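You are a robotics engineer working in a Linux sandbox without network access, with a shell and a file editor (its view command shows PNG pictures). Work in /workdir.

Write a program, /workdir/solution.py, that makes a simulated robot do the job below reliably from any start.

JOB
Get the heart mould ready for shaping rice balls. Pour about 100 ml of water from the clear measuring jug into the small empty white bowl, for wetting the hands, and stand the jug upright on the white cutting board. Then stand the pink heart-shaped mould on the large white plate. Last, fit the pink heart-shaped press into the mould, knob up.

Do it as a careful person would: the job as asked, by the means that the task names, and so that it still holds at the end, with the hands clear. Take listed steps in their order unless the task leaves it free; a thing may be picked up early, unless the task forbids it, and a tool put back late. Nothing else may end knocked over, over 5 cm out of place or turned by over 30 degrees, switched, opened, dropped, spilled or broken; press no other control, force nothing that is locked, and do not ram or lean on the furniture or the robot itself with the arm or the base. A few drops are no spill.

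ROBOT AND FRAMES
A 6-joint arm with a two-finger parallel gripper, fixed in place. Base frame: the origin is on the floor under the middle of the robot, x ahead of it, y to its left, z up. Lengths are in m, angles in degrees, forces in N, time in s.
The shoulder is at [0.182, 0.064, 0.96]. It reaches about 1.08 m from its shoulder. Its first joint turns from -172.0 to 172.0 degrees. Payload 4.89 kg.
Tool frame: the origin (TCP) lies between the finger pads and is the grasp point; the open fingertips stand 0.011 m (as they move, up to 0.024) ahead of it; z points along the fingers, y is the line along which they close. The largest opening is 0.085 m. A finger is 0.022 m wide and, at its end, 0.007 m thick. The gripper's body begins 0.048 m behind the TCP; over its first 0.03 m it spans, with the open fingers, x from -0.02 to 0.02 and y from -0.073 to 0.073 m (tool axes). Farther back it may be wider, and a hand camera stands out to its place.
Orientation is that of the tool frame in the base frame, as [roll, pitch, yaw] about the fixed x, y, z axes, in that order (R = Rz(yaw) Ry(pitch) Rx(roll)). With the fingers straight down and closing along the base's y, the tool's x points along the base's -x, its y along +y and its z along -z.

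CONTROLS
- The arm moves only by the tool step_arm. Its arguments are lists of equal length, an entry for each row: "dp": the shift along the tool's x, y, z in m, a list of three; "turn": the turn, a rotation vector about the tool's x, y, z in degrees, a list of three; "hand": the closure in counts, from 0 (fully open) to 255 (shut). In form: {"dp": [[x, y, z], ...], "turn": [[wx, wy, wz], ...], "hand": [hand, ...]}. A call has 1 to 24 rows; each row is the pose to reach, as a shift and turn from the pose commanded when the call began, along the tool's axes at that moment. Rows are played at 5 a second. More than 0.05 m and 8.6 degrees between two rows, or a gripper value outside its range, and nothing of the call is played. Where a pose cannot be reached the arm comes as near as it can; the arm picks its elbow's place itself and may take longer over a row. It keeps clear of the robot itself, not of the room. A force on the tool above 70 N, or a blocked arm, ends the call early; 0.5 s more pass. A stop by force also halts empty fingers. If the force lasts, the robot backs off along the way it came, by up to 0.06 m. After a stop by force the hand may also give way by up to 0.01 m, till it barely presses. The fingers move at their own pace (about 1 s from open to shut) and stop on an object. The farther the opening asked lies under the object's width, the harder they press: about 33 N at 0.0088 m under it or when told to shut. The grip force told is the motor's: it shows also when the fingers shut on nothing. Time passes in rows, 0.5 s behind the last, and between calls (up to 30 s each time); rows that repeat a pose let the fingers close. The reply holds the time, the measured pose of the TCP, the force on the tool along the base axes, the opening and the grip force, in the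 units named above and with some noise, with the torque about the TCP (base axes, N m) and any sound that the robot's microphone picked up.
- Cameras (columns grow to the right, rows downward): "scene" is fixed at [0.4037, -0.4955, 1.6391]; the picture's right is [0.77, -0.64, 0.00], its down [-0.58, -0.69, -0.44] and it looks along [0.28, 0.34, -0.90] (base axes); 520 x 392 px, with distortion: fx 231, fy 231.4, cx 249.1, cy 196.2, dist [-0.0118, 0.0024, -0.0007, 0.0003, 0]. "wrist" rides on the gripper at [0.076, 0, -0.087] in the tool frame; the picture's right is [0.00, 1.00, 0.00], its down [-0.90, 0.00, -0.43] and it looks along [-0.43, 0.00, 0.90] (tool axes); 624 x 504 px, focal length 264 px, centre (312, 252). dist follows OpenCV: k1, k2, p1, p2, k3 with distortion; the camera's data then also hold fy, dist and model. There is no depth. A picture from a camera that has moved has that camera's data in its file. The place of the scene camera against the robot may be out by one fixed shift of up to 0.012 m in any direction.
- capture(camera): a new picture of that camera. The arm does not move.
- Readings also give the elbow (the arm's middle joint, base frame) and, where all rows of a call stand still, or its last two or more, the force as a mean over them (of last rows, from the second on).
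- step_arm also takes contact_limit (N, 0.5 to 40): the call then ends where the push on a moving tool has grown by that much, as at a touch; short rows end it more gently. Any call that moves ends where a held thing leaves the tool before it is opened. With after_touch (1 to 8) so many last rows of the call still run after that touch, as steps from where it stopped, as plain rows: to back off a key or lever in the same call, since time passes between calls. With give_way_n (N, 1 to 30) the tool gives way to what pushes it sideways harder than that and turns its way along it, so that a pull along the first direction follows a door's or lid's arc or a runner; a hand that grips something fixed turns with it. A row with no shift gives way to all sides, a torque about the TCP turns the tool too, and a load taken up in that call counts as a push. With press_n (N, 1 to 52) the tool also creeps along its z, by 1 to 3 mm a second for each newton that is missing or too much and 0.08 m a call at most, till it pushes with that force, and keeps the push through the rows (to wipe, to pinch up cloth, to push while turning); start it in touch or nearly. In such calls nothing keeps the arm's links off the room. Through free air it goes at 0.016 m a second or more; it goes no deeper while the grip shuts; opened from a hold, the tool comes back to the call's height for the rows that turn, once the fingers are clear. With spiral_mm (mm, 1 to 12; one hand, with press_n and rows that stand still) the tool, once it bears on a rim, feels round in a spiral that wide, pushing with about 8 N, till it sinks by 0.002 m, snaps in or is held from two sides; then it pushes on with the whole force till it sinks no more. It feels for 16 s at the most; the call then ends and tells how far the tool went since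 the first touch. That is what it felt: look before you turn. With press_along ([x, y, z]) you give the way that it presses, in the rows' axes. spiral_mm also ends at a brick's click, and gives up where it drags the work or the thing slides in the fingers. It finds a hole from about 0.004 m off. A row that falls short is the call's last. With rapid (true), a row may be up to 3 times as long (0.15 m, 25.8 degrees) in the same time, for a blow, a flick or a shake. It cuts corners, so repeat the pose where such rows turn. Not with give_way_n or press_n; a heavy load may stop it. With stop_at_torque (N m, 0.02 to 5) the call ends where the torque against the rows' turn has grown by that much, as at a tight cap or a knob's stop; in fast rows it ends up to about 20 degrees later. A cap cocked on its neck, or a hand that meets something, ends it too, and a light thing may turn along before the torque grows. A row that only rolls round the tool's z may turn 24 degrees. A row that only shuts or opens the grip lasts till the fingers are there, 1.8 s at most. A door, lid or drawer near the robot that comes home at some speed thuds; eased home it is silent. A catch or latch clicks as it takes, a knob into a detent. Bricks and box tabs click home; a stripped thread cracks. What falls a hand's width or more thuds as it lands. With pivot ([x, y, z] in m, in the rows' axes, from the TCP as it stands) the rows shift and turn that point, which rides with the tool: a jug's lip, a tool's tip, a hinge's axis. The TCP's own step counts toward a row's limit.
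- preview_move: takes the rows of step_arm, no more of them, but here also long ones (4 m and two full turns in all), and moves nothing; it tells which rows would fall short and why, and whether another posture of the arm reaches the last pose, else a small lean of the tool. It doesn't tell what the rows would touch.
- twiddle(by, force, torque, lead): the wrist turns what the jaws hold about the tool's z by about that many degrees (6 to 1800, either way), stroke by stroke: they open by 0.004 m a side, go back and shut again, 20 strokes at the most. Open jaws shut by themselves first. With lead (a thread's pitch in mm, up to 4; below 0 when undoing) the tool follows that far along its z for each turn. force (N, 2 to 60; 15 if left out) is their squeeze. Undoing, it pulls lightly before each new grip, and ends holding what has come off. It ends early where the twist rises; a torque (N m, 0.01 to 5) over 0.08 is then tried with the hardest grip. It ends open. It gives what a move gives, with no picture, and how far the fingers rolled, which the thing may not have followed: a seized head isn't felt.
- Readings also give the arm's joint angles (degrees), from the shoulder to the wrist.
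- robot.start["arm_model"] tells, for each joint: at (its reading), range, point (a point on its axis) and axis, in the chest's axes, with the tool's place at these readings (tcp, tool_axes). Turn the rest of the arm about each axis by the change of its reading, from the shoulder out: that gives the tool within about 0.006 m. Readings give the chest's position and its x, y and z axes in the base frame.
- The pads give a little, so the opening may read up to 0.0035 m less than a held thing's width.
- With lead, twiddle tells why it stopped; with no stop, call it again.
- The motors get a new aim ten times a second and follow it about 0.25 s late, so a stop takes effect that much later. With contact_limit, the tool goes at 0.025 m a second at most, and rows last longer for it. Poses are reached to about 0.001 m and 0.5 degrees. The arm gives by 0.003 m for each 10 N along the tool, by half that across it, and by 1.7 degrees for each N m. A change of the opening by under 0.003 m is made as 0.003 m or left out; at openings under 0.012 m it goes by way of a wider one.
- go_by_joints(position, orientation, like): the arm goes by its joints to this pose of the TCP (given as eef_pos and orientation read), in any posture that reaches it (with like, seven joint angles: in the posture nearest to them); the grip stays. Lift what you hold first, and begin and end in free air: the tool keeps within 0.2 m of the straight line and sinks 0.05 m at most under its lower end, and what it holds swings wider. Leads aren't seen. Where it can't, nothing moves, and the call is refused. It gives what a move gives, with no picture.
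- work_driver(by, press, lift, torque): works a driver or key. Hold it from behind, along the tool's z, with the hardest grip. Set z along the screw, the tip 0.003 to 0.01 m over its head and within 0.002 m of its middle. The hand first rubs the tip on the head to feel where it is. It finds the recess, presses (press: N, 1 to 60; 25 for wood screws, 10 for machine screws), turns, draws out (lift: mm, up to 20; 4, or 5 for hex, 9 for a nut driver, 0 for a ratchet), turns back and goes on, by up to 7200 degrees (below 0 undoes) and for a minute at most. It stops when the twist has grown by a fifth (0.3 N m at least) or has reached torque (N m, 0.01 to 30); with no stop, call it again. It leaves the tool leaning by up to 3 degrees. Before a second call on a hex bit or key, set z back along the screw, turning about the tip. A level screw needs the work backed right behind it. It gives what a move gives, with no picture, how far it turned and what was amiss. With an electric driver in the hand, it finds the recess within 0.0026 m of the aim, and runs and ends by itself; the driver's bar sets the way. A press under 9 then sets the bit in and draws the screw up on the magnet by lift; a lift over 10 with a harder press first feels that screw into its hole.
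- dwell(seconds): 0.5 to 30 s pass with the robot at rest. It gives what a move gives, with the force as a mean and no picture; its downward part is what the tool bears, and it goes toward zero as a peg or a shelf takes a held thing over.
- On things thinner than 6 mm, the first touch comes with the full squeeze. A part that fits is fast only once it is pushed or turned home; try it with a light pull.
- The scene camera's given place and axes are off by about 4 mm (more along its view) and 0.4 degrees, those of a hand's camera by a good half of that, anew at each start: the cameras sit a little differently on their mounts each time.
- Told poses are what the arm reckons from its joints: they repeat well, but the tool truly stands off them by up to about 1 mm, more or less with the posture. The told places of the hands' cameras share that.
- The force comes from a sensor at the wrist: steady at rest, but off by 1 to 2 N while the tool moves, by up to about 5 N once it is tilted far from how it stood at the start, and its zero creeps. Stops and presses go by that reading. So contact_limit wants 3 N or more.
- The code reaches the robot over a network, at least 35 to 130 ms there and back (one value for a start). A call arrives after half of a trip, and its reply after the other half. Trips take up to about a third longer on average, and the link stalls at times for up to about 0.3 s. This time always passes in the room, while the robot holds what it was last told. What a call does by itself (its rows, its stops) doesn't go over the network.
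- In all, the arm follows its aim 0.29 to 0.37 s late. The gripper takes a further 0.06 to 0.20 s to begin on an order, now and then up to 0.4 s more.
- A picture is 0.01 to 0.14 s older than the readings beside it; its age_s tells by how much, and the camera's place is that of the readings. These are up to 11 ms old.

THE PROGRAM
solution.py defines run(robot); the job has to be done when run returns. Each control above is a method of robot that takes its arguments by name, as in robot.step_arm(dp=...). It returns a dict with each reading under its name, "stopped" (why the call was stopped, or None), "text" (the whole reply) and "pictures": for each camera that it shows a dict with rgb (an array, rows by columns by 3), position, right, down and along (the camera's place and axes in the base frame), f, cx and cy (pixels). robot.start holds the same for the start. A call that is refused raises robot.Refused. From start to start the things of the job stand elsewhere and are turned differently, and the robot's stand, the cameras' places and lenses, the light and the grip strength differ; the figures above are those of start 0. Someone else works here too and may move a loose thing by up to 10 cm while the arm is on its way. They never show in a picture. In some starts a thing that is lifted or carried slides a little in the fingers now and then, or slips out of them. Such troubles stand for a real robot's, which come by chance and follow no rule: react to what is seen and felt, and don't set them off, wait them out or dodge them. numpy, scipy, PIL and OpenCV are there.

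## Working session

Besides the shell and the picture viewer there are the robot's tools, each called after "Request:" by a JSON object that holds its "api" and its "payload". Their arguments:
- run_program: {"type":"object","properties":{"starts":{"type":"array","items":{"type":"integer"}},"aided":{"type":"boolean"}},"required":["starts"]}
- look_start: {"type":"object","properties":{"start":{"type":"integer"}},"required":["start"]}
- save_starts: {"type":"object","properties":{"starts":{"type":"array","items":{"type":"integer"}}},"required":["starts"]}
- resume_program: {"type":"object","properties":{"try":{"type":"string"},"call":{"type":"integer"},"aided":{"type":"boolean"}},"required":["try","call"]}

Start 0 reads:
t: 0.0
eef_pos: [0.3234, -0.2147, 1.2843]
orientation: [-180.0, 0.0, 179.9]
wrist_force: [0.0, 0.0, 0.0]
ft_torque: [0.0, 0.0, 0.0]
finger_gap: 0.0853
grasp_force: 0.0
joint angles: [-62.4, -19.6, 0.0, 84.6, 64.9, 90.0, -62.3]
elbow: [-0.0, 0.1299, 1.36]
chest position: [-0.0001, -0.0001, 0.96]
chest axes: [[1.0, -0.0002, 0.0], [0.0002, 1.0, 0.0], [0.0, 0.0, 1.0]]
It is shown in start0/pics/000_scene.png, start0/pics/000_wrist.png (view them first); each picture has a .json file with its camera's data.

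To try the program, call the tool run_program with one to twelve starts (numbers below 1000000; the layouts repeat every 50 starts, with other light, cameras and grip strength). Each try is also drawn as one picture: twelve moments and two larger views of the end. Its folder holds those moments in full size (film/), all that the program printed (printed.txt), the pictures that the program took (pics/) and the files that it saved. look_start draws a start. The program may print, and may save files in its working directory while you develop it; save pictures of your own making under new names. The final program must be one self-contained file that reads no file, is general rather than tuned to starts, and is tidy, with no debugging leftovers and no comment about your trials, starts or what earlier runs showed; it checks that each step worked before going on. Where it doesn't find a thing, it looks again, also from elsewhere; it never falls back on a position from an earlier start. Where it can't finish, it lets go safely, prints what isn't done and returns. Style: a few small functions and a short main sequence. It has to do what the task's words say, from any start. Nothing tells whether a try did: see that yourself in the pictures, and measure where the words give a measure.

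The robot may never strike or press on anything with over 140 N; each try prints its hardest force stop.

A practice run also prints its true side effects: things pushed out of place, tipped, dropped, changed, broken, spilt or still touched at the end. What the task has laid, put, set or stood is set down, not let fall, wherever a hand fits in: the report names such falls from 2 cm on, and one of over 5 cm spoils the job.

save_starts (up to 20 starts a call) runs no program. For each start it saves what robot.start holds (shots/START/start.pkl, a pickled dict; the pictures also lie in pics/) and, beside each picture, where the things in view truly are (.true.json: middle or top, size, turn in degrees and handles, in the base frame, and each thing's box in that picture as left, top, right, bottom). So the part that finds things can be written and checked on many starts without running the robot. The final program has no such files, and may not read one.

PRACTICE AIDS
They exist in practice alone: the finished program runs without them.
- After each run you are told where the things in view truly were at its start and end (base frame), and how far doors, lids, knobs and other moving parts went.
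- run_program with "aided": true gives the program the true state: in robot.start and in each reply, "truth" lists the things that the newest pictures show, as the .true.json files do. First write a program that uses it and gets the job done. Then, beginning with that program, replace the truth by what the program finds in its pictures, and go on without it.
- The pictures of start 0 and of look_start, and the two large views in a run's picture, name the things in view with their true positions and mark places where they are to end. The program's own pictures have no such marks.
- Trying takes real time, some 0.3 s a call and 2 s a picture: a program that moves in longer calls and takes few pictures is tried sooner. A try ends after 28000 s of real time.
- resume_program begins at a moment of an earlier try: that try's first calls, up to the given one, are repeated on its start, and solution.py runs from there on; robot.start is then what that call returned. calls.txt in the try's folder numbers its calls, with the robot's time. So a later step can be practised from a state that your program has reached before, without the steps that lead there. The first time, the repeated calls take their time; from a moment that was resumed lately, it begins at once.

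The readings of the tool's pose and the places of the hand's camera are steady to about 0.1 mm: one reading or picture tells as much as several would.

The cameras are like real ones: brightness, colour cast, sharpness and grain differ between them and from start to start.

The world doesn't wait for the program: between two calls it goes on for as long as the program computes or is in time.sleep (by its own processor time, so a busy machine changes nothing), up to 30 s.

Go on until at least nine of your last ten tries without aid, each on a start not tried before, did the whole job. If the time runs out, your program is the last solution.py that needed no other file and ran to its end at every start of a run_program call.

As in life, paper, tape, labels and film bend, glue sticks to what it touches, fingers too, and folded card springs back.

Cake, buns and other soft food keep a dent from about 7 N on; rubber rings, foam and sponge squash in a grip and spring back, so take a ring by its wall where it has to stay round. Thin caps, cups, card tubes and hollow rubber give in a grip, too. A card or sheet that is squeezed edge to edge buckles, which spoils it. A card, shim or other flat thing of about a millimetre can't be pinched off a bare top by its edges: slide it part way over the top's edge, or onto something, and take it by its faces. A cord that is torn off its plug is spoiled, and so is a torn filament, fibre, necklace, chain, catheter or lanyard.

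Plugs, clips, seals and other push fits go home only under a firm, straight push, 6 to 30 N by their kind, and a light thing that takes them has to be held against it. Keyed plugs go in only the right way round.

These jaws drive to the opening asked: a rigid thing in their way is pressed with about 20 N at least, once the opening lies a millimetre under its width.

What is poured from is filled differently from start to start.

```bash
cd /workdir; ls -laR . | head -50; cat start0/pics/*.json; nproc; free -g; python3 -V; python3 -c "import cv2, numpy, scipy; print(cv2.__version__, numpy.__version__, scipy.__version__)"; pip list 2>/dev/null
```

```text
.:
total 16
drwxr-xr-x  4 agent agent 4096 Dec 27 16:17 .
drwxr-xr-x 22 root  root  4096 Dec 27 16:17 ..
drwxr-xr-x  2 agent agent 4096 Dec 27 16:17 pics
drwxr-xr-x  3 agent agent 4096 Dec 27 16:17 start0

./pics:
total 8
drwxr-xr-x 2 agent agent 4096 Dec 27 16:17 .
drwxr-xr-x 4 agent agent 4096 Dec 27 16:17 ..

./start0:
total 12
drwxr-xr-x 3 agent agent 4096 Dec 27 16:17 .
drwxr-xr-x 4 agent agent 4096 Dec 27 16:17 ..
drwxr-xr-x 2 agent agent 4096 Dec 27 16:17 pics

./start0/pics:
total 800
drwxr-xr-x 2 agent agent   4096 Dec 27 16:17 .
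drwxr-xr-x 3 agent agent   4096 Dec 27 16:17 ..
-rw-r--r-- 1 agent agent    277 Jan  1  1970 000_scene.json
-rw-r--r-- 1 agent agent 342995 Jan  1  1970 000_scene.png
-rw-r--r-- 1 agent agent    198 Jan  1  1970 000_wrist.json
-rw-r--r-- 1 agent agent 455856 Jan  1  1970 000_wrist.png
{"position": [0.4037, -0.4955, 1.6391], "right": [0.7671, -0.6415, 0.0], "down": [-0.5762, -0.689, -0.4397], "along": [0.2821, 0.3373, -0.8981], "f": 231.0, "cx": 249.1, "cy": 196.2, "fy": 231.4, "dist": [-0.0118, 0.0024, -0.0007, 0.0003, 0], "model": "radial", "age_s": 0.106}{"position": [0.2469, -0.2148, 1.3712], "right": [0.0004, 1.0, -0.0004], "down": [0.9029, -0.0002, 0.4298], "along": [0.4298, -0.0005, -0.9029], "f": 264.2, "cx": 312.0, "cy": 252.0, "age_s": 0.027}2
               total        used        free      shared  buff/cache   available
Mem:               3           0           3           0           0           3
Swap:              0           0           0
Python 3.13.15
4.12.0 2.3.5 1.16.1
```

View /workdir/start0/pics/000_scene.png

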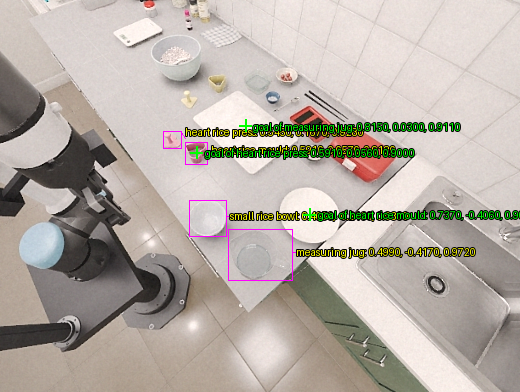

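View /workdir/start0/pics/000_wrist.png

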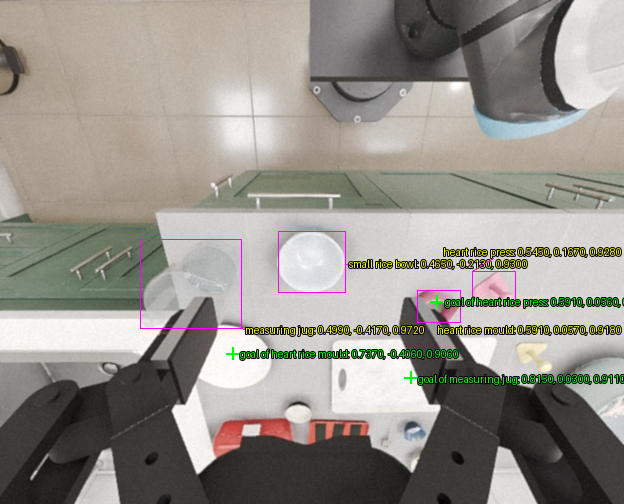

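Request:
{"api": "save_starts", "payload": {"starts": [0,1,2,3,4,5,6,7,8,9,10,11,12,13,14,15,16,17,18,19]}}

```text
shots/0: start.pkl, pics/000_scene.true.json, pics/000_wrist.true.json
shots/1: start.pkl, pics/000_scene.true.json, pics/000_wrist.true.json
shots/2: start.pkl, pics/000_scene.true.json, pics/000_wrist.true.json
shots/3: start.pkl, pics/000_scene.true.json, pics/000_wrist.true.json
shots/4: start.pkl, pics/000_scene.true.json, pics/000_wrist.true.json
shots/5: start.pkl, pics/000_scene.true.json, pics/000_wrist.true.json
shots/6: start.pkl, pics/000_scene.true.json, pics/000_wrist.true.json
shots/7: start.pkl, pics/000_scene.true.json, pics/000_wrist.true.json
shots/8: start.pkl, pics/000_scene.true.json, pics/000_wrist.true.json
shots/9: start.pkl, pics/000_scene.true.json, pics/000_wrist.true.json
shots/10: start.pkl, pics/000_scene.true.json, pics/000_wrist.true.json
shots/11: start.pkl, pics/000_scene.true.json, pics/000_wrist.true.json
shots/12: start.pkl, pics/000_scene.true.json, pics/000_wrist.true.json
shots/13: start.pkl, pics/000_scene.true.json, pics/000_wrist.true.json
shots/14: start.pkl, pics/000_scene.true.json, pics/000_wrist.true.json
shots/15: start.pkl, pics/000_scene.true.json, pics/000_wrist.true.json
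shots/16: start.pkl, pics/000_scene.true.json, pics/000_wrist.true.json
shots/17: start.pkl, pics/000_scene.true.json, pics/000_wrist.true.json
shots/18: start.pkl, pics/000_scene.true.json, pics/000_wrist.true.json
shots/19: start.pkl, pics/000_scene.true.json, pics/000_wrist.true.json
```

Request:
{"api": "look_start", "payload": {"start": 1}}

```text
t: 0.0
eef_pos: [0.3161, 0.2248, 1.289]
orientation: [180.0, 0.1, -180.0]
wrist_force: [0.0, 0.0, 0.0]
ft_torque: [0.0, 0.0, 0.0]
finger_gap: 0.0853
grasp_force: 0.1
joint angles: [18.2, -19.2, 0.0, 83.6, 64.4, 90.0, 18.1]
elbow: [-0.0751, -0.0371, 1.3611]
chest position: [-0.0001, 0.0002, 0.9598]
chest axes: [[1.0, -0.0002, 0.0], [0.0002, 1.0, 0.0], [0.0, 0.0, 1.0]]
pictures: runs/002_start1/pics/000_scene.png, runs/002_start1/pics/000_wrist.png
```

```bash
cd /workdir; cat shots/0/pics/000_scene.true.json; echo; cat shots/0/pics/000_wrist.true.json; echo; ls shots/0/pics; python3 -c "
import pickle
d=pickle.load(open('shots/0/start.pkl','rb'))
for k,v in d.items():
    if k=='pictures':
        for c,p in v.items():
            print(c,{a:(b.shape if a=='rgb' else b) for a,b in p.items()})
    else: print(k,repr(v))
"
```

```text
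{"time_s": 0.0, "things": [{"name": "measuring jug", "centre": [0.499, -0.417, 0.972], "size": [0.173, 0.12, 0.145], "yaw": -61.0, "tilt": 0, "foot_top_z": [0.9, 1.045], "handles": [[0.538, -0.487, 0.98]], "box": [228, 229, 292, 280]}, {"name": "small rice bowl", "centre": [0.465, -0.213, 0.93], "size": [0.118, 0.115, 0.061], "yaw": -102.0, "tilt": 0, "foot_top_z": [0.9, 0.961], "box": [189, 200, 226, 236]}, {"name": "board", "top": [0.815, 0.03, 0.911], "size": [0.35, 0.234], "yaw": -89.0}, {"name": "heart rice mould", "centre": [0.591, 0.057, 0.918], "size": [0.082, 0.075, 0.036], "yaw": -153.0, "tilt": 0, "foot_top_z": [0.9, 0.936], "box": [185, 142, 207, 164]}, {"name": "serving plate", "top": [0.737, -0.406, 0.906], "size": [0.117, 0.117], "yaw": 159.0}, {"name": "heart rice press", "centre": [0.545, 0.167, 0.928], "size": [0.074, 0.066, 0.056], "yaw": -91.0, "tilt": 0, "foot_top_z": [0.9, 0.956], "box": [163, 131, 181, 148]}, {"name": "heart mould", "top": [0.591, 0.056, 0.9], "size": [0.033, 0.033], "yaw": -153.0}]}
{"time_s": 0.0, "things": [{"name": "measuring jug", "centre": [0.499, -0.417, 0.972], "size": [0.173, 0.12, 0.145], "yaw": -61.0, "tilt": 0, "foot_top_z": [0.9, 1.045], "handles": [[0.538, -0.487, 0.98]], "box": [140, 239, 241, 328]}, {"name": "small rice bowl", "centre": [0.465, -0.213, 0.93], "size": [0.118, 0.115, 0.061], "yaw": -102.0, "tilt": 0, "foot_top_z": [0.9, 0.961], "box": [278, 231, 345, 292]}, {"name": "board", "top": [0.815, 0.03, 0.911], "size": [0.35, 0.234], "yaw": -89.0}, {"name": "heart rice mould", "centre": [0.591, 0.057, 0.918], "size": [0.082, 0.075, 0.036], "yaw": -153.0, "tilt": 0, "foot_top_z": [0.9, 0.936], "box": [417, 290, 460, 322]}, {"name": "serving plate", "top": [0.737, -0.406, 0.906], "size": [0.117, 0.117], "yaw":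 159.0}, {"name": "heart rice press", "centre": [0.545, 0.167, 0.928], "size": [0.074, 0.066, 0.056], "yaw": -91.0, "tilt": 0, "foot_top_z": [0.9, 0.956], "box": [472, 271, 515, 305]}, {"name": "heart mould", "top": [0.591, 0.056, 0.9], "size": [0.033, 0.033], "yaw": -153.0}]}
000_scene.json
000_scene.png
000_scene.true.json
000_wrist.json
000_wrist.png
000_wrist.true.json
stopped None
text 't: 0.0\neef_pos: [0.3234, -0.2147, 1.2843]\norientation: [-180.0, 0.0, 179.9]\nwrist_force: [0.0, 0.0, 0.0]\nft_torque: [0.0, 0.0, 0.0]\nfinger_gap: 0.0853\ngrasp_force: 0.0\njoint angles: [-62.4, -19.6, 0.0, 84.6, 64.9, 90.0, -62.3]\nelbow: [-0.0, 0.1299, 1.36]\nchest position: [-0.0001, -0.0001, 0.96]\nchest axes: [[1.0, -0.0002, 0.0], [0.0002, 1.0, 0.0], [0.0, 0.0, 1.0]]'
t 0.0
eef_pos [0.3234, -0.2147, 1.2843]
orientation [-180.0, 0.0, 179.9]
wrist_force [0.0, 0.0, 0.0]
ft_torque [0.0, 0.0, 0.0]
finger_gap 0.0853
grasp_force 0.0
joint angles [-62.4, -19.6, 0.0, 84.6, 64.9, 90.0, -62.3]
elbow [-0.0, 0.1299, 1.36]
chest position [-0.0001, -0.0001, 0.96]
chest axes [[1.0, -0.0002, 0.0], [0.0002, 1.0, 0.0], [0.0, 0.0, 1.0]]
scene {'position': array([ 0.4037, -0.4955,  1.6391]), 'right': array([ 0.7671, -0.6415,  0.    ]), 'down': array([-0.5762, -0.689 , -0.4397]), 'along': array([ 0.2821,  0.3373, -0.8981]), 'f': 231.0, 'cx': 249.1, 'cy': 196.2, 'fy': 231.4, 'dist': array([-0.0118,  0.0024, -0.0007,  0.0003,  0.    ]), 'model': 'radial', 'age_s': 0.106, 'rgb': (392, 520, 3)}
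wrist {'position': array([ 0.2469, -0.2148,  1.3712]), 'right': array([ 4.e-04,  1.e+00, -4.e-04]), 'down': array([ 9.029e-01, -2.000e-04,  4.298e-01]), 'along': array([ 4.298e-01, -5.000e-04, -9.029e-01]), 'f': 264.2, 'cx': 312.0, 'cy': 252.0, 'age_s': 0.027, 'rgb': (504, 624, 3)}
arm_model {'at': [-62.36, -19.62, 0.0, 84.55, 64.9, 90.04, -62.3], 'range': [[-170.0, 170.0], [-95.0, 112.0], [0.0, 0.0], [2.0, 164.0], [-66.0, 273.0], [-170.0, 170.0], [-175.0, 175.0]], 'point': [[0.06, 0.0, 0.0], [0.1823, 0.064, 0.0], [0.1823, 0.064, 0.0], [0.0, 0.1297, 0.4003], [0.1647, -0.1849, 0.5664], [0.2772, -0.1259, 0.5664], [0.3235, -0.2145, 0.4664]], 'axis': [[0.0, 0.0, 1.0], [0.8859, 0.4639, 0.0], [0.0, 0.0, 0.0], [0.8859, 0.4639, 0.0], [-0.8859, -0.4639, 0.0], [-0.4639, 0.8859, 0.0004], [-0.0008, 0.0001, -1.0]], 'slides': [False, False, False, False, False, False, False], 'tcp': [0.3234, -0.2145, 0.3243], 'tool_axes': [[-1.0, 0.0011, 0.0008], [0.0011, 1.0, 0.0001], [-0.0008, 0.0001, -1.0]]}
```

Request:
{"api": "save_starts", "payload": {"starts": [20,21,22,23,24,25,26,27,28,29]}}

```text
shots/20: start.pkl, pics/000_scene.true.json, pics/000_wrist.true.json
shots/21: start.pkl, pics/000_scene.true.json, pics/000_wrist.true.json
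shots/22: start.pkl, pics/000_scene.true.json, pics/000_wrist.true.json
shots/23: start.pkl, pics/000_scene.true.json, pics/000_wrist.true.json
shots/24: start.pkl, pics/000_scene.true.json, pics/000_wrist.true.json
shots/25: start.pkl, pics/000_scene.true.json, pics/000_wrist.true.json
shots/26: start.pkl, pics/000_scene.true.json, pics/000_wrist.true.json
shots/27: start.pkl, pics/000_scene.true.json, pics/000_wrist.true.json
shots/28: start.pkl, pics/000_scene.true.json, pics/000_wrist.true.json
shots/29: start.pkl, pics/000_scene.true.json, pics/000_wrist.true.json
```

```bash
cd /workdir; mkdir -p dev view; cat > dev/mont.py <<'E'
import sys, cv2, numpy as np
def mont(ims, cols, out, scale=1):
    ims=[cv2.resize(i,None,fx=scale,fy=scale,interpolation=cv2.INTER_CUBIC) if scale!=1 else i for i in ims]
    h=max(i.shape[0] for i in ims); w=max(i.shape[1] for i in ims)
    rows=(len(ims)+cols-1)//cols
    M=np.zeros((rows*h,cols*w,3),np.uint8)
    for k,i in enumerate(ims):
        if i.ndim==2: i=cv2.cvtColor(i,cv2.COLOR_GRAY2BGR)
        M[k//cols*h:k//cols*h+i.shape[0],k%cols*w:k%cols*w+i.shape[1]]=i
    cv2.imwrite(out,M)
if __name__=='__main__':
    out=sys.argv[1]; cols=int(sys.argv[2]); sc=float(sys.argv[3])
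    mont([cv2.imread(f) for f in sys.argv[4:]],cols,out,sc)
E
python3 dev/mont.py view/a.png 3 1 shots/{0..8}/pics/000_scene.png
python3 dev/mont.py view/b.png 3 1 shots/{0..8}/pics/000_wrist.png
python3 - <<'E'
import json,pickle,numpy as np
for s in range(30):
    t={}
    for c in ['scene','wrist']:
        for x in json.load(open(f'shots/{s}/pics/000_{c}.true.json'))['things']: t[x['name']]=x
    d=pickle.load(open(f'shots/{s}/start.pkl','rb'))
    print(s,d['eef_pos'],d['chest position'][2],np.round(d['pictures']['scene']['position'],2),d['pictures']['scene']['f'],d['pictures']['wrist']['f'])
    print('   ',' | '.join(f"{n.split()[-1]} {x.get('centre',x.get('top'))} {x['yaw']:.0f}" for n,x in sorted(t.items()) if n!='heart mould'))
E
```

```text
0 [0.3234, -0.2147, 1.2843] 0.96 [ 0.4  -0.5   1.64] 231.0 264.2
    board [0.815, 0.03, 0.911] -89 | mould [0.591, 0.057, 0.918] -153 | press [0.545, 0.167, 0.928] -91 | jug [0.499, -0.417, 0.972] -61 | plate [0.737, -0.406, 0.906] 159 | bowl [0.465, -0.213, 0.93] -102
1 [0.3161, 0.2248, 1.289] 0.9598 [0.4  0.64 1.48] 282.1 264.2
    board [0.815, 0.03, 0.911] -89 | mould [0.575, 0.073, 0.918] -77 | press [0.558, 0.368, 0.928] 71 | jug [0.563, -0.303, 0.972] -145 | plate [0.795, -0.335, 0.906] -90 | bowl [0.583, -0.082, 0.93] -160
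2 [0.3553, 0.1563, 1.2942] 0.96 [ 0.05 -0.49  1.64] 217.9 264.2
    board [0.765, 0.03, 0.911] -89 | mould [0.429, 0.108, 0.918] 154 | press [0.394, 0.223, 0.928] 91 | jug [0.512, -0.317, 0.972] -100 | plate [0.727, -0.388, 0.906] 177 | bowl [0.483, -0.138, 0.93] -96
3 [0.3791, -0.0856, 1.2857] 0.9599 [0.4  0.64 1.48] 284.4 264.2
    board [0.765, 0.08, 0.911] -89 | mould [0.476, 0.158, 0.918] 91 | press [0.442, 0.264, 0.928] -108 | jug [0.438, -0.346, 0.972] 104 | plate [0.694, -0.241, 0.906] -8 | bowl [0.466, -0.056, 0.93] -116
4 [0.5594, -0.0295, 1.2032] 0.9599 [ 0.4  -0.5   1.64] 214.0 264.2
    board [0.765, 0.08, 0.911] -88 | mould [0.396, 0.262, 0.918] -120 | press [0.575, 0.202, 0.928] -11 | jug [0.456, -0.266, 0.972] -138 | plate [0.725, -0.359, 0.906] 80 | bowl [0.483, -0.054, 0.93] 125 | board [0.765, 0.08, 0.905] -88
5 [0.4545, 0.1904, 1.2169] 0.96 [ 0.41 -0.64  1.48] 185.5 264.2
    board [0.765, 0.08, 0.911] -88 | mould [0.488, 0.208, 0.918] -25 | press [0.526, 0.376, 0.928] -81 | jug [0.408, -0.252, 0.972] -104 | plate [0.654, -0.341, 0.906] 54 | bowl [0.394, -0.025, 0.93] 20 | press [0.687, 0.36, 0.928] -90
6 [0.3461, -0.1756, 1.2944] 0.96 [0.22 0.64 1.48] 225.8 264.2
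    board [0.765, 0.08, 0.911] -89 | mould [0.394, 0.338, 0.918] 144 | press [0.565, 0.414, 0.928] 53 | jug [0.435, -0.243, 0.972] 95 | plate [0.688, -0.276, 0.906] -128 | bowl [0.399, -0.051, 0.93] -159
7 [0.425, -0.1182, 1.2925] 0.9601 [ 0.23 -0.5   1.48] 244.0 264.2
    board [0.815, 0.03, 0.911] -88 | mould [0.6, -0.017, 0.918] -99 | press [0.577, 0.279, 0.928] -28 | jug [0.457, -0.427, 0.972] 1 | plate [0.705, -0.312, 0.906] -97 | bowl [0.486, -0.164, 0.93] 103
8 [0.4764, 0.1176, 1.2091] 0.9602 [ 0.4  -0.49  1.64] 285.0 264.2
    board [0.815, 0.08, 0.911] -89 | mould [0.45, 0.314, 0.918] 113 | press [0.593, 0.312, 0.928] -43 | jug [0.496, -0.322, 0.972] -137 | plate [0.755, -0.361, 0.906] 179 | bowl [0.563, -0.052, 0.93] -28
9 [0.4614, -0.1107, 1.2376] 0.9599 [ 0.06 -0.49  1.48] 230.0 264.2
    board [0.815, 0.08, 0.911] -88 | mould [0.519, 0.099, 0.918] -21 | press [0.556, 0.5, 0.928] -26 | jug [0.495, -0.341, 0.972] -179 | plate [0.795, -0.285, 0.906] -90 | bowl [0.481, -0.059, 0.93] -108
10 [0.4264, 0.207, 1.2031] 0.9601 [ 0.22 -0.64  1.48] 235.5 264.2
    board [0.765, 0.13, 0.911] -89 | mould [0.406, 0.415, 0.918] 53 | press [0.53, 0.336, 0.928] -69 | jug [0.472, -0.324, 0.972] 45 | plate [0.719, -0.326, 0.907] -91 | bowl [0.478, 0.065, 0.93] -174 | press [0.687, 0.41, 0.928] -90
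11 [0.4797, -0.1179, 1.2757] 0.96 [0.4  0.49 1.64] 227.4 264.2
    board [0.815, 0.13, 0.911] -88 | mould [0.436, 0.32, 0.918] 75 | press [0.564, 0.409, 0.928] -136 | jug [0.446, -0.312, 0.972] -105 | plate [0.777, -0.198, 0.906] 2 | bowl [0.5, 0.058, 0.93] -125
12 [0.4416, 0.1735, 1.2384] 0.96 [0.41 0.49 1.48] 222.7 264.2
    board [0.815, 0.08, 0.911] -89 | mould [0.439, 0.092, 0.918] 41 | press [0.495, 0.239, 0.928] 144 | jug [0.495, -0.267, 0.972] -173 | plate [0.73, -0.26, 0.906] -89 | bowl [0.474, -0.059, 0.93] 6
13 [0.5312, -0.0925, 1.2206] 0.9599 [0.22 0.64 1.64] 273.9 264.2
    board [0.815, 0.08, 0.911] -89 | mould [0.574, 0.134, 0.918] -83 | press [0.588, 0.527, 0.928] -34 | jug [0.497, -0.218, 0.972] -7 | plate [0.762, -0.303, 0.91] 170 | bowl [0.52, -0.003, 0.93] -162
14 [0.3802, 0.3351, 1.2341] 0.96 [ 0.06 -0.5   1.48] 264.6 264.2
    board [0.815, 0.13, 0.911] -89 | mould [0.429, 0.03, 0.918] -169 | press [0.535, 0.43, 0.928] -83 | jug [0.504, -0.2, 0.972] 67 | plate [0.755, -0.261, 0.906] 2 | bowl [0.434, 0.154, 0.93] 90
15 [0.4677, -0.2871, 1.2574] 0.9599 [0.23 0.49 1.48] 224.7 264.2
    board [0.802, 0.109, 0.911] 87 | mould [0.501, 0.252, 0.918] 51 | press [0.514, 0.414, 0.928] 111 | jug [0.539, -0.258, 0.972] 40 | plate [0.795, -0.235, 0.906] -90 | bowl [0.489, 0.083, 0.93] -118
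16 [0.5388, 0.1357, 1.1933] 0.9601 [ 0.4  -0.49  1.64] 286.4 264.2
    board [0.815, 0.13, 0.911] -89 | mould [0.482, 0.23, 0.918] 5 | press [0.432, 0.455, 0.928] -98 | jug [0.469, -0.237, 0.972] 73 | plate [0.743, -0.225, 0.906] 165 | bowl [0.545, 0.055, 0.93] -107 | press [0.737, 0.41, 0.928] -90 | board [0.815, 0.13, 0.905] -89
17 [0.3234, -0.2142, 1.294] 0.9601 [ 0.4  -0.49  1.64] 242.7 264.2
    board [0.815, 0.13, 0.911] -89 | mould [0.61, 0.138, 0.918] 170 | press [0.441, 0.145, 0.928] 57 | jug [0.525, -0.316, 0.972] -113 | plate [0.823, -0.312, 0.906] -4 | bowl [0.511, -0.009, 0.93] 57
18 [0.5603, 0.0019, 1.1914] 0.9601 [ 0.23 -0.64  1.64] 225.8 264.2
    board [0.815, 0.08, 0.911] -89 | mould [0.509, 0.111, 0.918] 81 | press [0.594, 0.474, 0.928] -151 | jug [0.506, -0.269, 0.972] 138 | plate [0.823, -0.355, 0.906] 91 | bowl [0.508, -0.04, 0.93] -170 | board [0.815, 0.08, 0.905] -89
19 [0.4587, -0.3225, 1.2126] 0.9599 [0.23 0.64 1.64] 281.4 264.2
    board [0.865, 0.13, 0.911] -89 | mould [0.484, 0.306, 0.918] 146 | press [0.577, 0.468, 0.928] 17 | jug [0.534, -0.294, 0.972] 48 | plate [0.811, -0.288, 0.906] -103 | bowl [0.562, 0.053, 0.93] 59
20 [0.4458, 0.2019, 1.2317] 0.9599 [ 0.06 -0.64  1.64] 222.2 264.2
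    board [0.815, 0.13, 0.911] -88 | mould [0.43, 0.099, 0.918] 38 | press [0.473, 0.368, 0.928] -138 | jug [0.511, -0.326, 0.972] 176 | plate [0.764, -0.24, 0.906] 81 | bowl [0.574, 0.021, 0.93] 161
21 [0.4437, -0.2337, 1.258] 0.9601 [0.41 0.49 1.48] 205.5 264.2
    board [0.786, 0.144, 0.911] -88 | mould [0.576, 0.301, 0.918] -135 | press [0.448, 0.324, 0.928] 156 | jug [0.49, -0.24, 0.972] 76 | plate [0.746, -0.249, 0.906] 165 | bowl [0.488, -0.024, 0.93] -64
22 [0.3479, -0.3222, 1.2893] 0.9601 [ 0.4  -0.49  1.64] 283.2 264.2
    board [0.815, 0.08, 0.911] -89 | mould [0.554, 0.185, 0.918] -120 | press [0.562, 0.378, 0.928] 175 | jug [0.487, -0.264, 0.972] 65 | plate [0.747, -0.332, 0.906] -116 | bowl [0.485, 0.015, 0.93] -58
23 [0.3236, 0.3684, 1.2315] 0.9601 [ 0.4  -0.49  1.48] 234.7 264.2
    board [0.815, 0.08, 0.911] -89 | mould [0.578, 0.183, 0.918] 124 | press [0.462, 0.408, 0.928] 130 | jug [0.535, -0.173, 0.972] -105 | plate [0.758, -0.293, 0.906] -174 | bowl [0.446, 0.021, 0.93] -10
24 [0.4919, -0.2696, 1.225] 0.96 [0.22 0.49 1.64] 225.3 264.2
    board [0.865, 0.13, 0.911] -89 | mould [0.668, 0.217, 0.918] -13 | press [0.615, 0.431, 0.928] 143 | jug [0.548, -0.241, 0.972] -54 | plate [0.774, -0.243, 0.91] 2 | bowl [0.536, 0.019, 0.93] -153
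25 [0.3939, 0.3677, 1.1917] 0.9599 [ 0.4  -0.49  1.48] 214.7 264.2
    board [0.815, 0.08, 0.911] -89 | mould [0.511, 0.159, 0.918] -49 | press [0.469, 0.284, 0.928] -176 | jug [0.464, -0.259, 0.972] 10 | plate [0.766, -0.333, 0.906] 97 | bowl [0.511, -0.09, 0.93] -163 | press [0.737, 0.36, 0.928] -90
26 [0.3989, 0.3054, 1.2065] 0.9601 [ 0.4  -0.64  1.48] 208.2 264.2
    board [0.765, 0.08, 0.911] -88 | mould [0.467, 0.194, 0.918] 95 | press [0.397, 0.383, 0.928] 122 | jug [0.526, -0.239, 0.972] 108 | plate [0.798, -0.367, 0.906] -99 | bowl [0.423, 0.009, 0.93] 76 | press [0.687, 0.36, 0.928] -90
27 [0.4543, -0.1333, 1.2749] 0.9599 [ 0.23 -0.5   1.64] 277.6 264.2
    board [0.765, 0.03, 0.911] -89 | mould [0.395, 0.096, 0.918] 95 | press [0.593, 0.29, 0.928] -159 | jug [0.518, -0.322, 0.972] -168 | plate [0.745, -0.335, 0.906] -90 | bowl [0.521, -0.115, 0.93] -41
28 [0.3178, -0.2225, 1.2949] 0.9601 [ 0.4  -0.64  1.48] 211.9 264.2
    board [0.865, 0.03, 0.911] -88 | mould [0.478, 0.143, 0.918] -89 | press [0.531, 0.425, 0.928] -139 | jug [0.552, -0.249, 0.972] -179 | plate [0.793, -0.364, 0.906] -6 | bowl [0.616, 0.001, 0.93] 102
29 [0.4739, 0.0169, 1.2328] 0.96 [ 0.23 -0.49  1.48] 273.0 264.2
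    board [0.769, 0.057, 0.911] 93 | mould [0.464, 0.153, 0.918] -115 | press [0.451, 0.346, 0.928] 135 | jug [0.464, -0.298, 0.972] -54 | plate [0.764, -0.287, 0.906] -77 | bowl [0.476, -0.03, 0.93] 107 | board [0.769, 0.057, 0.905] 93
```

View /workdir/view/a.png

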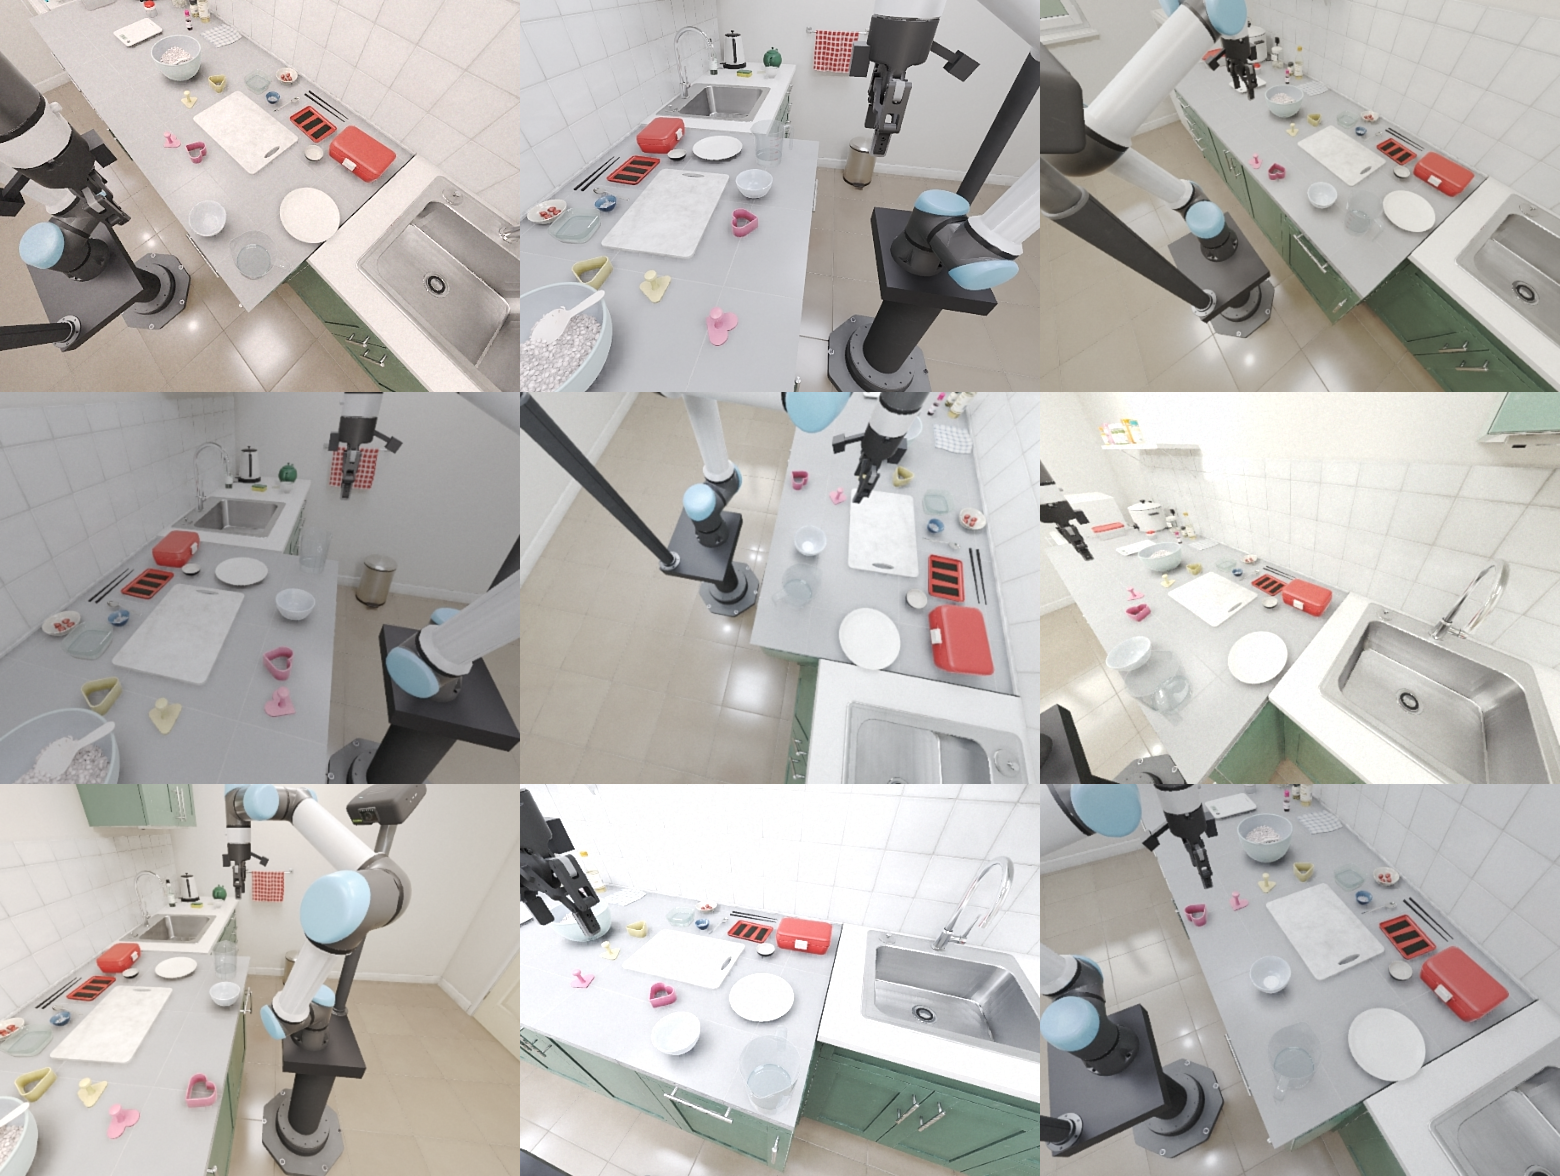

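View /workdir/view/b.png

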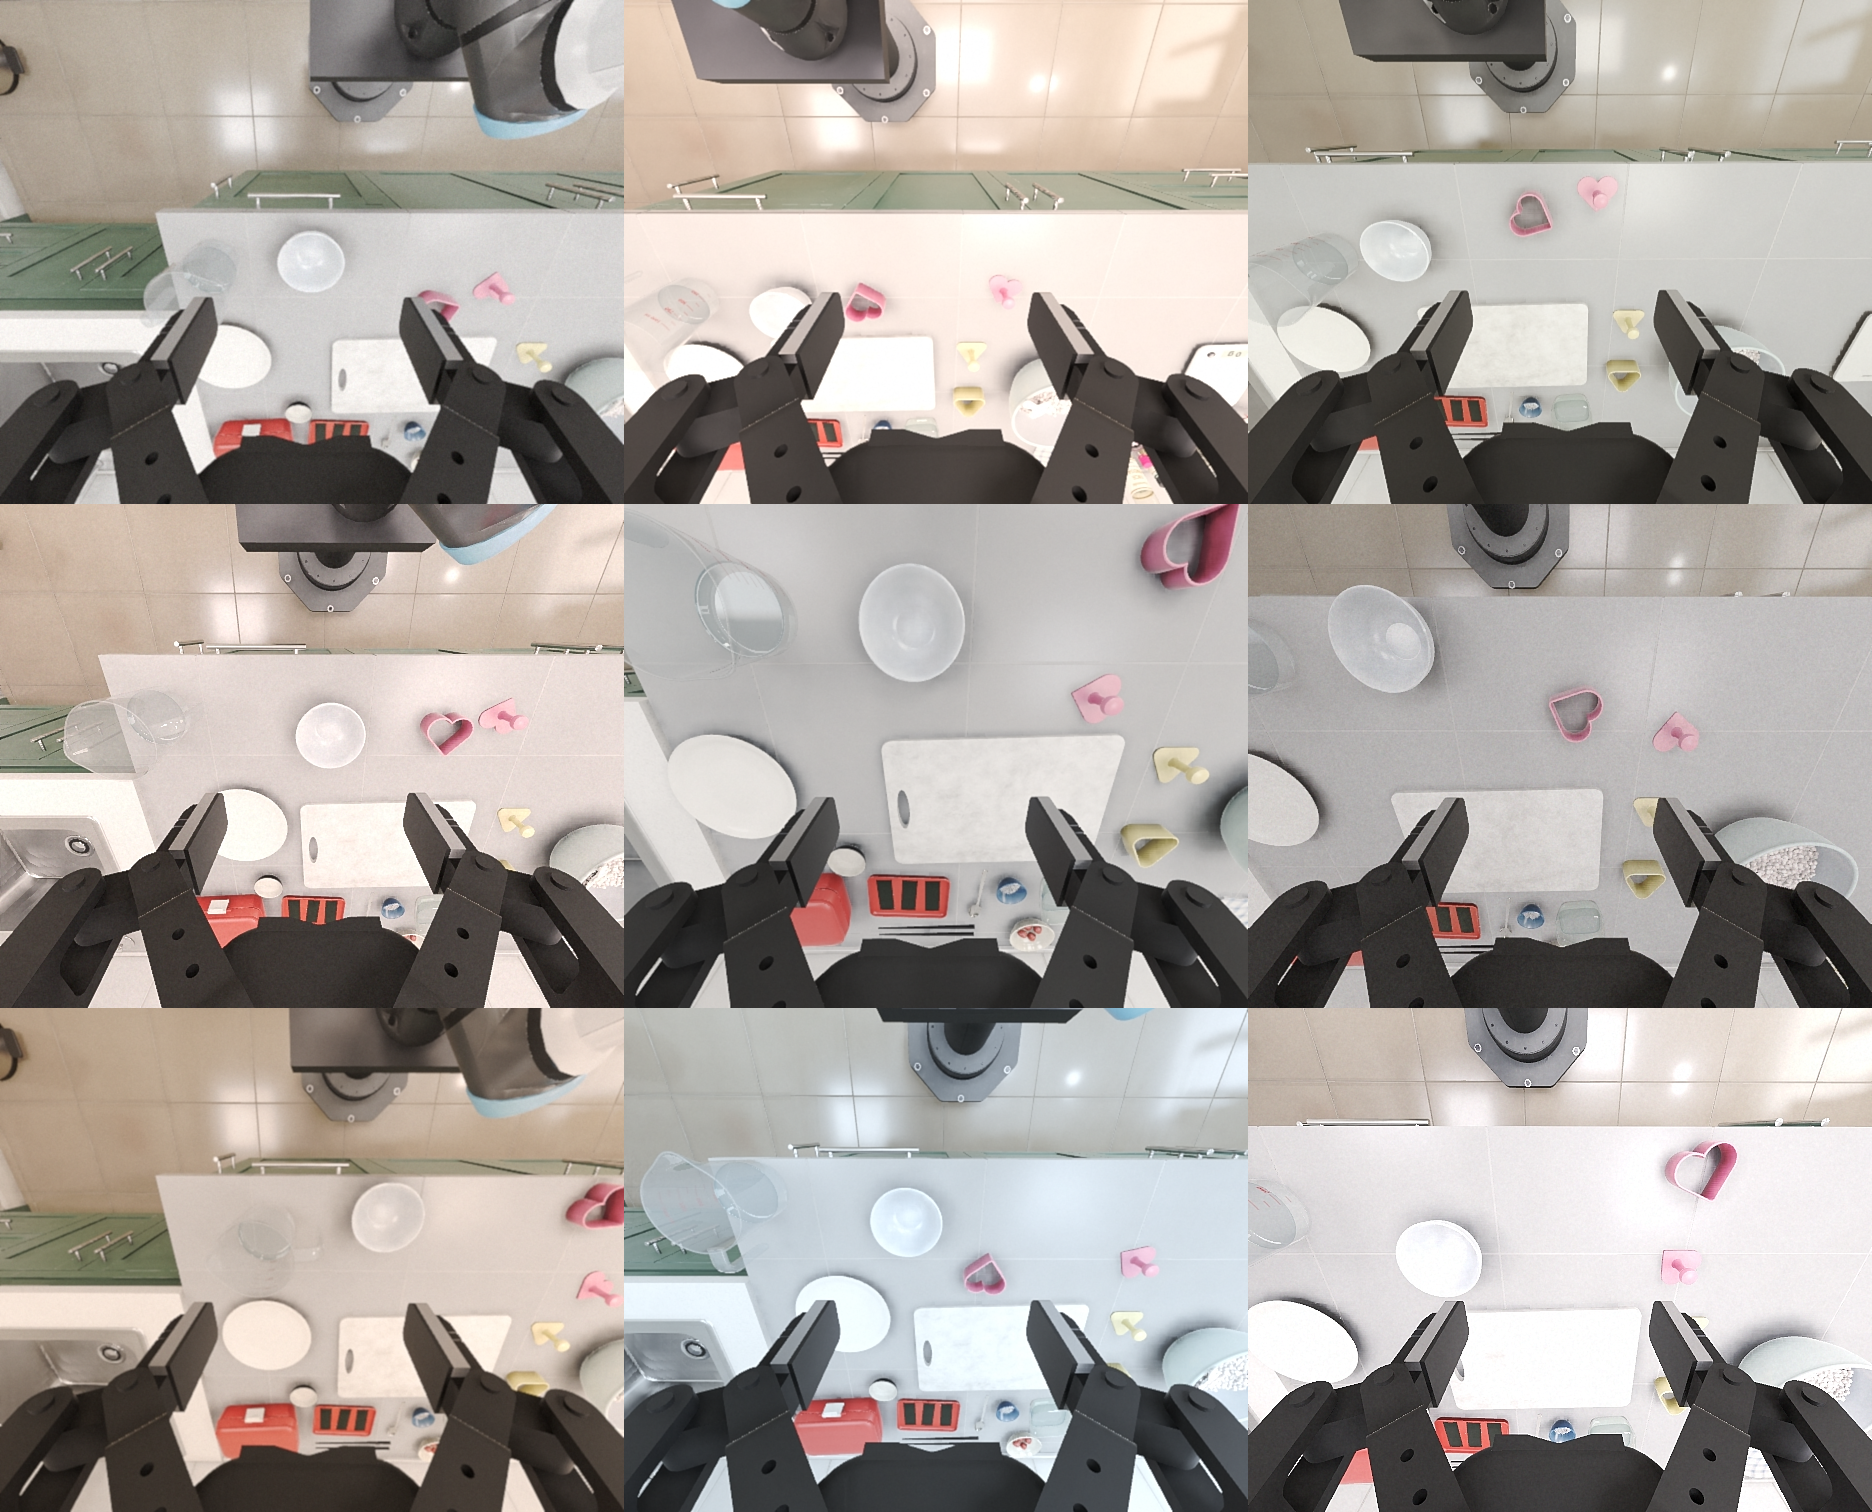

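```bash
cd /workdir; cat > dev/base.py <<'E'
import pickle
import numpy as np, cv2
from scipy.spatial.transform import Rotation as Rot

CAM_P = np.array([0.076, 0, -0.087])
def rotv(v): return Rot.from_rotvec(np.asarray(v,float), degrees=True).as_matrix()
def Rz(a): return rotv([0,0,a])
DOWN = np.diag([-1.,1.,-1.])
def pose(r): return np.array(r['eef_pos']), Rot.from_euler('xyz', r['orientation'], degrees=True).as_matrix()
class Arm:
    def __init__(s, robot):
        s.robot=robot; s.r=robot.start; s.p,s.R=pose(s.r); s.hand=0; s.n=0; s.truth={}; s.note(s.r)
    def note(s,r):
        s.r=r
        for t in r.get('truth',[]) or []: s.truth[t['name']]=t
    def rows(s, poses, **kw):
        for i in range(0,len(poses),24):
            ch=poses[i:i+24]
            dp=[(s.R.T@(p-s.p)).tolist() for p,R in ch]
            tn=[Rot.from_matrix(s.R.T@R).as_rotvec(degrees=True).tolist() for p,R in ch]
            r=s.robot.step_arm(dp=dp,turn=tn,hand=[s.hand]*len(ch),**kw); s.note(r)
            if r['stopped']:
                print('stopped',r['stopped']); s.p,s.R=pose(r); return r
            s.p,s.R=ch[-1]
        return r
    def move(s,p,R=None,step=0.04,ang=7.5,**kw):
        p=np.asarray(p,float); R=s.R if R is None else R
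        w=Rot.from_matrix(s.R.T@R).as_rotvec(degrees=True)
        n=int(max(1,np.ceil(np.linalg.norm(p-s.p)/step),np.ceil(np.linalg.norm(w)/ang)))
        r=s.rows([(s.p+(p-s.p)*k/n, s.R@rotv(w*k/n)) for k in range(1,n+1)],**kw)
        e=np.linalg.norm(pose(r)[0]-p)
        if e>0.004: print('off by',round(e,4),r['text'])
        return r
    def grip(s,h,n=6):
        s.hand=h; return s.rows([(s.p,s.R)]*n)
    def shot(s,tag,cam='wrist'):
        r=s.robot.capture(camera=cam); s.note(r)
        d=dict(r['pictures'][cam]); d['truth']=r.get('truth'); d['eef']=r.get('eef_pos'); d['ori']=r.get('orientation'); d['all']=dict(s.truth)
        pickle.dump(d,open(f'd_{s.n:02d}_{tag}.pkl','wb')); s.n+=1
        return d
    def look(s,target,dist,yaw,pitch,tag):
        """camera at dist from target; tool tilted by pitch; target 15 deg above the picture's centre"""
        R=Rz(yaw)@DOWN@rotv([0,pitch,0])
        ray=R@np.array([-np.sin(np.radians(10)),0,np.cos(np.radians(10))])
        cam=np.asarray(target)-ray*dist
        s.move(cam-R@CAM_P,R); s.rows([(s.p,s.R)]*2)
        return s.shot(tag)
E
cat > dev/e1.py <<'E'
def run(robot):
    a=Arm(robot); T=dict(a.truth); print(T)
    r=a.move(a.p+[0.05,0,0]); print(r.keys(), r['pictures'].keys()); print(r['text'])
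    r=robot.capture(camera='wrist'); print(r.keys(), r['text'])
    j=np.array(T['measuring jug']['centre'])
    a.look(j,0.30,0,10,'jug')
    a.look(j,0.23,0,10,'jug')
    y=T['measuring jug']['yaw']
    a.move(a.p+[0,0,0.1])
    a.look(j,0.26,y+90,-35,'jugside')
    a.look(j,0.24,y+90,-55,'jugside')
    a.move(a.p+[0,0,0.2])
    for n,d in [('small rice bowl',0.2),('heart rice mould',0.16),('heart rice press',0.16)]:
        c=np.array(T[n]['centre'])
        a.move([c[0],c[1],1.15],DOWN)
        a.look(c,d,0,10,n.split()[-1])
        a.look(c,d+0.04,0,-35,n.split()[-1]+'side')
        a.move(a.p+[0,0,0.1])
    c=np.array(T['serving plate']['top'])
    a.move(a.p*[1,1,0]+[0,0,1.25],DOWN)
    a.move([c[0],c[1],1.25])
    a.look(c,0.25,0,10,'plate')
    for i in range(6):
        r=robot.dwell(seconds=[0.5,1,2,4,8,8][i]); print(r['text'], r['wrist_force'])
E
cat dev/base.py dev/e1.py > solution.py
```

```text
(no output)
```

Request:
{"api": "run_program", "payload": {"starts": [0], "aided": true}}

```text
start 0: the program ran to its end; ended at 82 s after 51 calls; force stops 0; side effects: none; picture: runs/004_start0/film.png
truly, at the start (base frame, m): measuring jug middle [0.499, -0.417, 0.972], turned -61.0 degrees; small rice bowl middle [0.465, -0.213, 0.93], turned -102.0 degrees; board top [0.815, 0.03, 0.911], turned -89.0 degrees; heart rice mould middle [0.591, 0.057, 0.918], turned -153.0 degrees; serving plate top [0.737, -0.406, 0.906], turned 159.0 degrees; heart rice press middle [0.545, 0.167, 0.928], turned -91.0 degrees; heart mould top [0.591, 0.056, 0.9], turned -153.0 degrees
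truly, at the end (base frame, m): measuring jug middle [0.499, -0.417, 0.972], turned -61.0 degrees; small rice bowl middle [0.465, -0.213, 0.93], turned -102.0 degrees; board top [0.815, 0.03, 0.911], turned -89.0 degrees; heart rice mould middle [0.591, 0.057, 0.918], turned -153.0 degrees; serving plate top [0.737, -0.406, 0.906], turned 159.0 degrees; heart rice press middle [0.545, 0.167, 0.928], turned -91.0 degrees; heart mould top [0.591, 0.056, 0.9], turned -153.0 degrees; serving plate middle [0.737, -0.406, 0.91], turned 159.0 degrees; lunch box catch middle [0.973, -0.371, 0.944], turned to 0.0 degrees (shut 0.0, open 100.0); dip dish middle [0.93, -0.245, 0.913], turned -90.0 degrees; lunch box lid middle [1.047, -0.365, 0.967], turned to -0.0 degrees (shut 0.0, open 105.0); lunch box middle [1.05, -0.365, 0.921], turned -86.0 degrees; right unit drawer middle [0.627, -0.25, 0.78], slid to 0.0 (shut 0.0, open 0.475); nori strip middle [1.048, -0.185, 0.905], its own corners [[1.0, -0.169, 0.904], [1.0, -0.202, 0.904], [1.095, -0.202, 0.904], [1.095, -0.169, 0.904]], 100% lying open; nori tray middle [1.05, -0.135, 0.906], turned -93.0 degrees; white board middle [0.815, 0.03, 0.905], turned -89.0 degrees
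truly, parts that move: right unit drawer slides from 0 (shut) to 475 (open) mm: 0 at the start, 0 to 0 on the way, 0 at the end; lunch box catch turns from 0 (shut) to 100 (open) degrees: 0 at the start, 0 to 0 on the way, 0 at the end; lunch box lid turns from 0 (shut) to 105 (open) degrees: -0 at the start, -0 to -0 on the way, -0 at the end

eef_pos: [0.772, -0.3428, 1.0555]
orientation: [-179.9, -9.8, -180.0]
wrist_force: [0.7, 0.5, 0.0]
mean force: [0.67, 0.7, -0.01]
ft_torque: [-0.06, 0.09, 0.04]
finger_gap: 0.0853
grasp_force: 0.2
joint angles: [-33.8, 52.0, 0.0, 25.2, 69.1, 95.5, -33.4]
elbow: [0.3421, -0.1801, 1.2209]
chest position: [-0.0001, -0.0001, 0.96]
chest axes: [[1.0, 0.0, 0.0], [0.0, 1.0, 0.0], [0.0, 0.0, 1.0]] [0.7, 0.5, 0.0]
t: 58.2
eef_pos: [0.772, -0.3428, 1.0555]
orientation: [-179.9, -9.8, -180.0]
wrist_force: [0.7, 0.6, 0.0]
mean force: [0.64, 0.65, 0.0]
ft_torque: [-0.07, 0.08, 0.04]
finger_gap: 0.0853
grasp_force: 0.1
joint angles: [-33.8, 52.0, 0.0, 25.2, 69.1, 95.5, -33.4]
elbow: [0.3421, -0.1801, 1.2209]
chest position: [-0.0001, -0.0001, 0.96]
chest axes: [[1.0, 0.0, 0.0], [0.0, 1.0, 0.0], [0.0, 0.0, 1.0]] [0.7, 0.6, 0.0]
t: 60.7
eef_pos: [0.772, -0.3428, 1.0555]
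orientation: [-179.9, -9.8, -180.0]
wrist_force: [0.5, 0.7, -0.1]
mean force: [0.63, 0.66, 0.03]
ft_torque: [-0.09, 0.06, 0.04]
finger_gap: 0.0853
grasp_force: 0.1
joint angles: [-33.8, 52.0, 0.0, 25.2, 69.1, 95.5, -33.4]
elbow: [0.3421, -0.1801, 1.2209]
chest position: [-0.0001, -0.0001, 0.96]
chest axes: [[1.0, 0.0, 0.0], [0.0, 1.0, 0.0], [0.0, 0.0, 1.0]] [0.5, 0.7, -0.1]
t: 65.3
eef_pos: [0.772, -0.3428, 1.0555]
orientation: [-179.9, -9.8, -180.0]
wrist_force: [0.5, 0.7, -0.1]
mean force: [0.63, 0.69, 0.04]
ft_torque: [-0.08, 0.05, 0.05]
finger_gap: 0.0853
grasp_force: 0.1
joint angles: [-33.8, 52.0, 0.0, 25.2, 69.1, 95.5, -33.4]
elbow: [0.3421, -0.1801, 1.2209]
chest position: [-0.0001, -0.0001, 0.96]
chest axes: [[1.0, 0.0, 0.0], [0.0, 1.0, 0.0], [0.0, 0.0, 1.0]] [0.5, 0.7, -0.1]
t: 73.9
eef_pos: [0.772, -0.3428, 1.0555]
orientation: [-179.9, -9.8, -180.0]
wrist_force: [0.7, 0.5, 0.1]
mean force: [0.62, 0.62, 0.02]
ft_torque: [-0.05, 0.08, 0.04]
finger_gap: 0.0853
grasp_force: 0.0
joint angles: [-33.8, 52.0, 0.0, 25.2, 69.1, 95.5, -33.4]
elbow: [0.3421, -0.1801, 1.2209]
chest position: [-0.0001, -0.0001, 0.96]
chest axes: [[1.0, 0.0, 0.0], [0.0, 1.0, 0.0], [0.0, 0.0, 1.0]] [0.7, 0.5, 0.1]
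t: 82.5
eef_pos: [0.772, -0.3428, 1.0555]
orientation: [-179.9, -9.8, -180.0]
wrist_force: [0.4, 0.7, -0.2]
mean force: [0.59, 0.58, 0.01]
ft_torque: [-0.08, 0.04, 0.05]
finger_gap: 0.0853
grasp_force: 0.0
joint angles: [-33.8, 52.0, 0.0, 25.2, 69.1, 95.5, -33.4]
elbow: [0.3421, -0.1801, 1.2209]
chest position: [-0.0001, -0.0001, 0.96]
chest axes: [[1.0, 0.0, 0.0], [0.0, 1.0, 0.0], [0.0, 0.0, 1.0]] [0.4, 0.7, -0.2]
```

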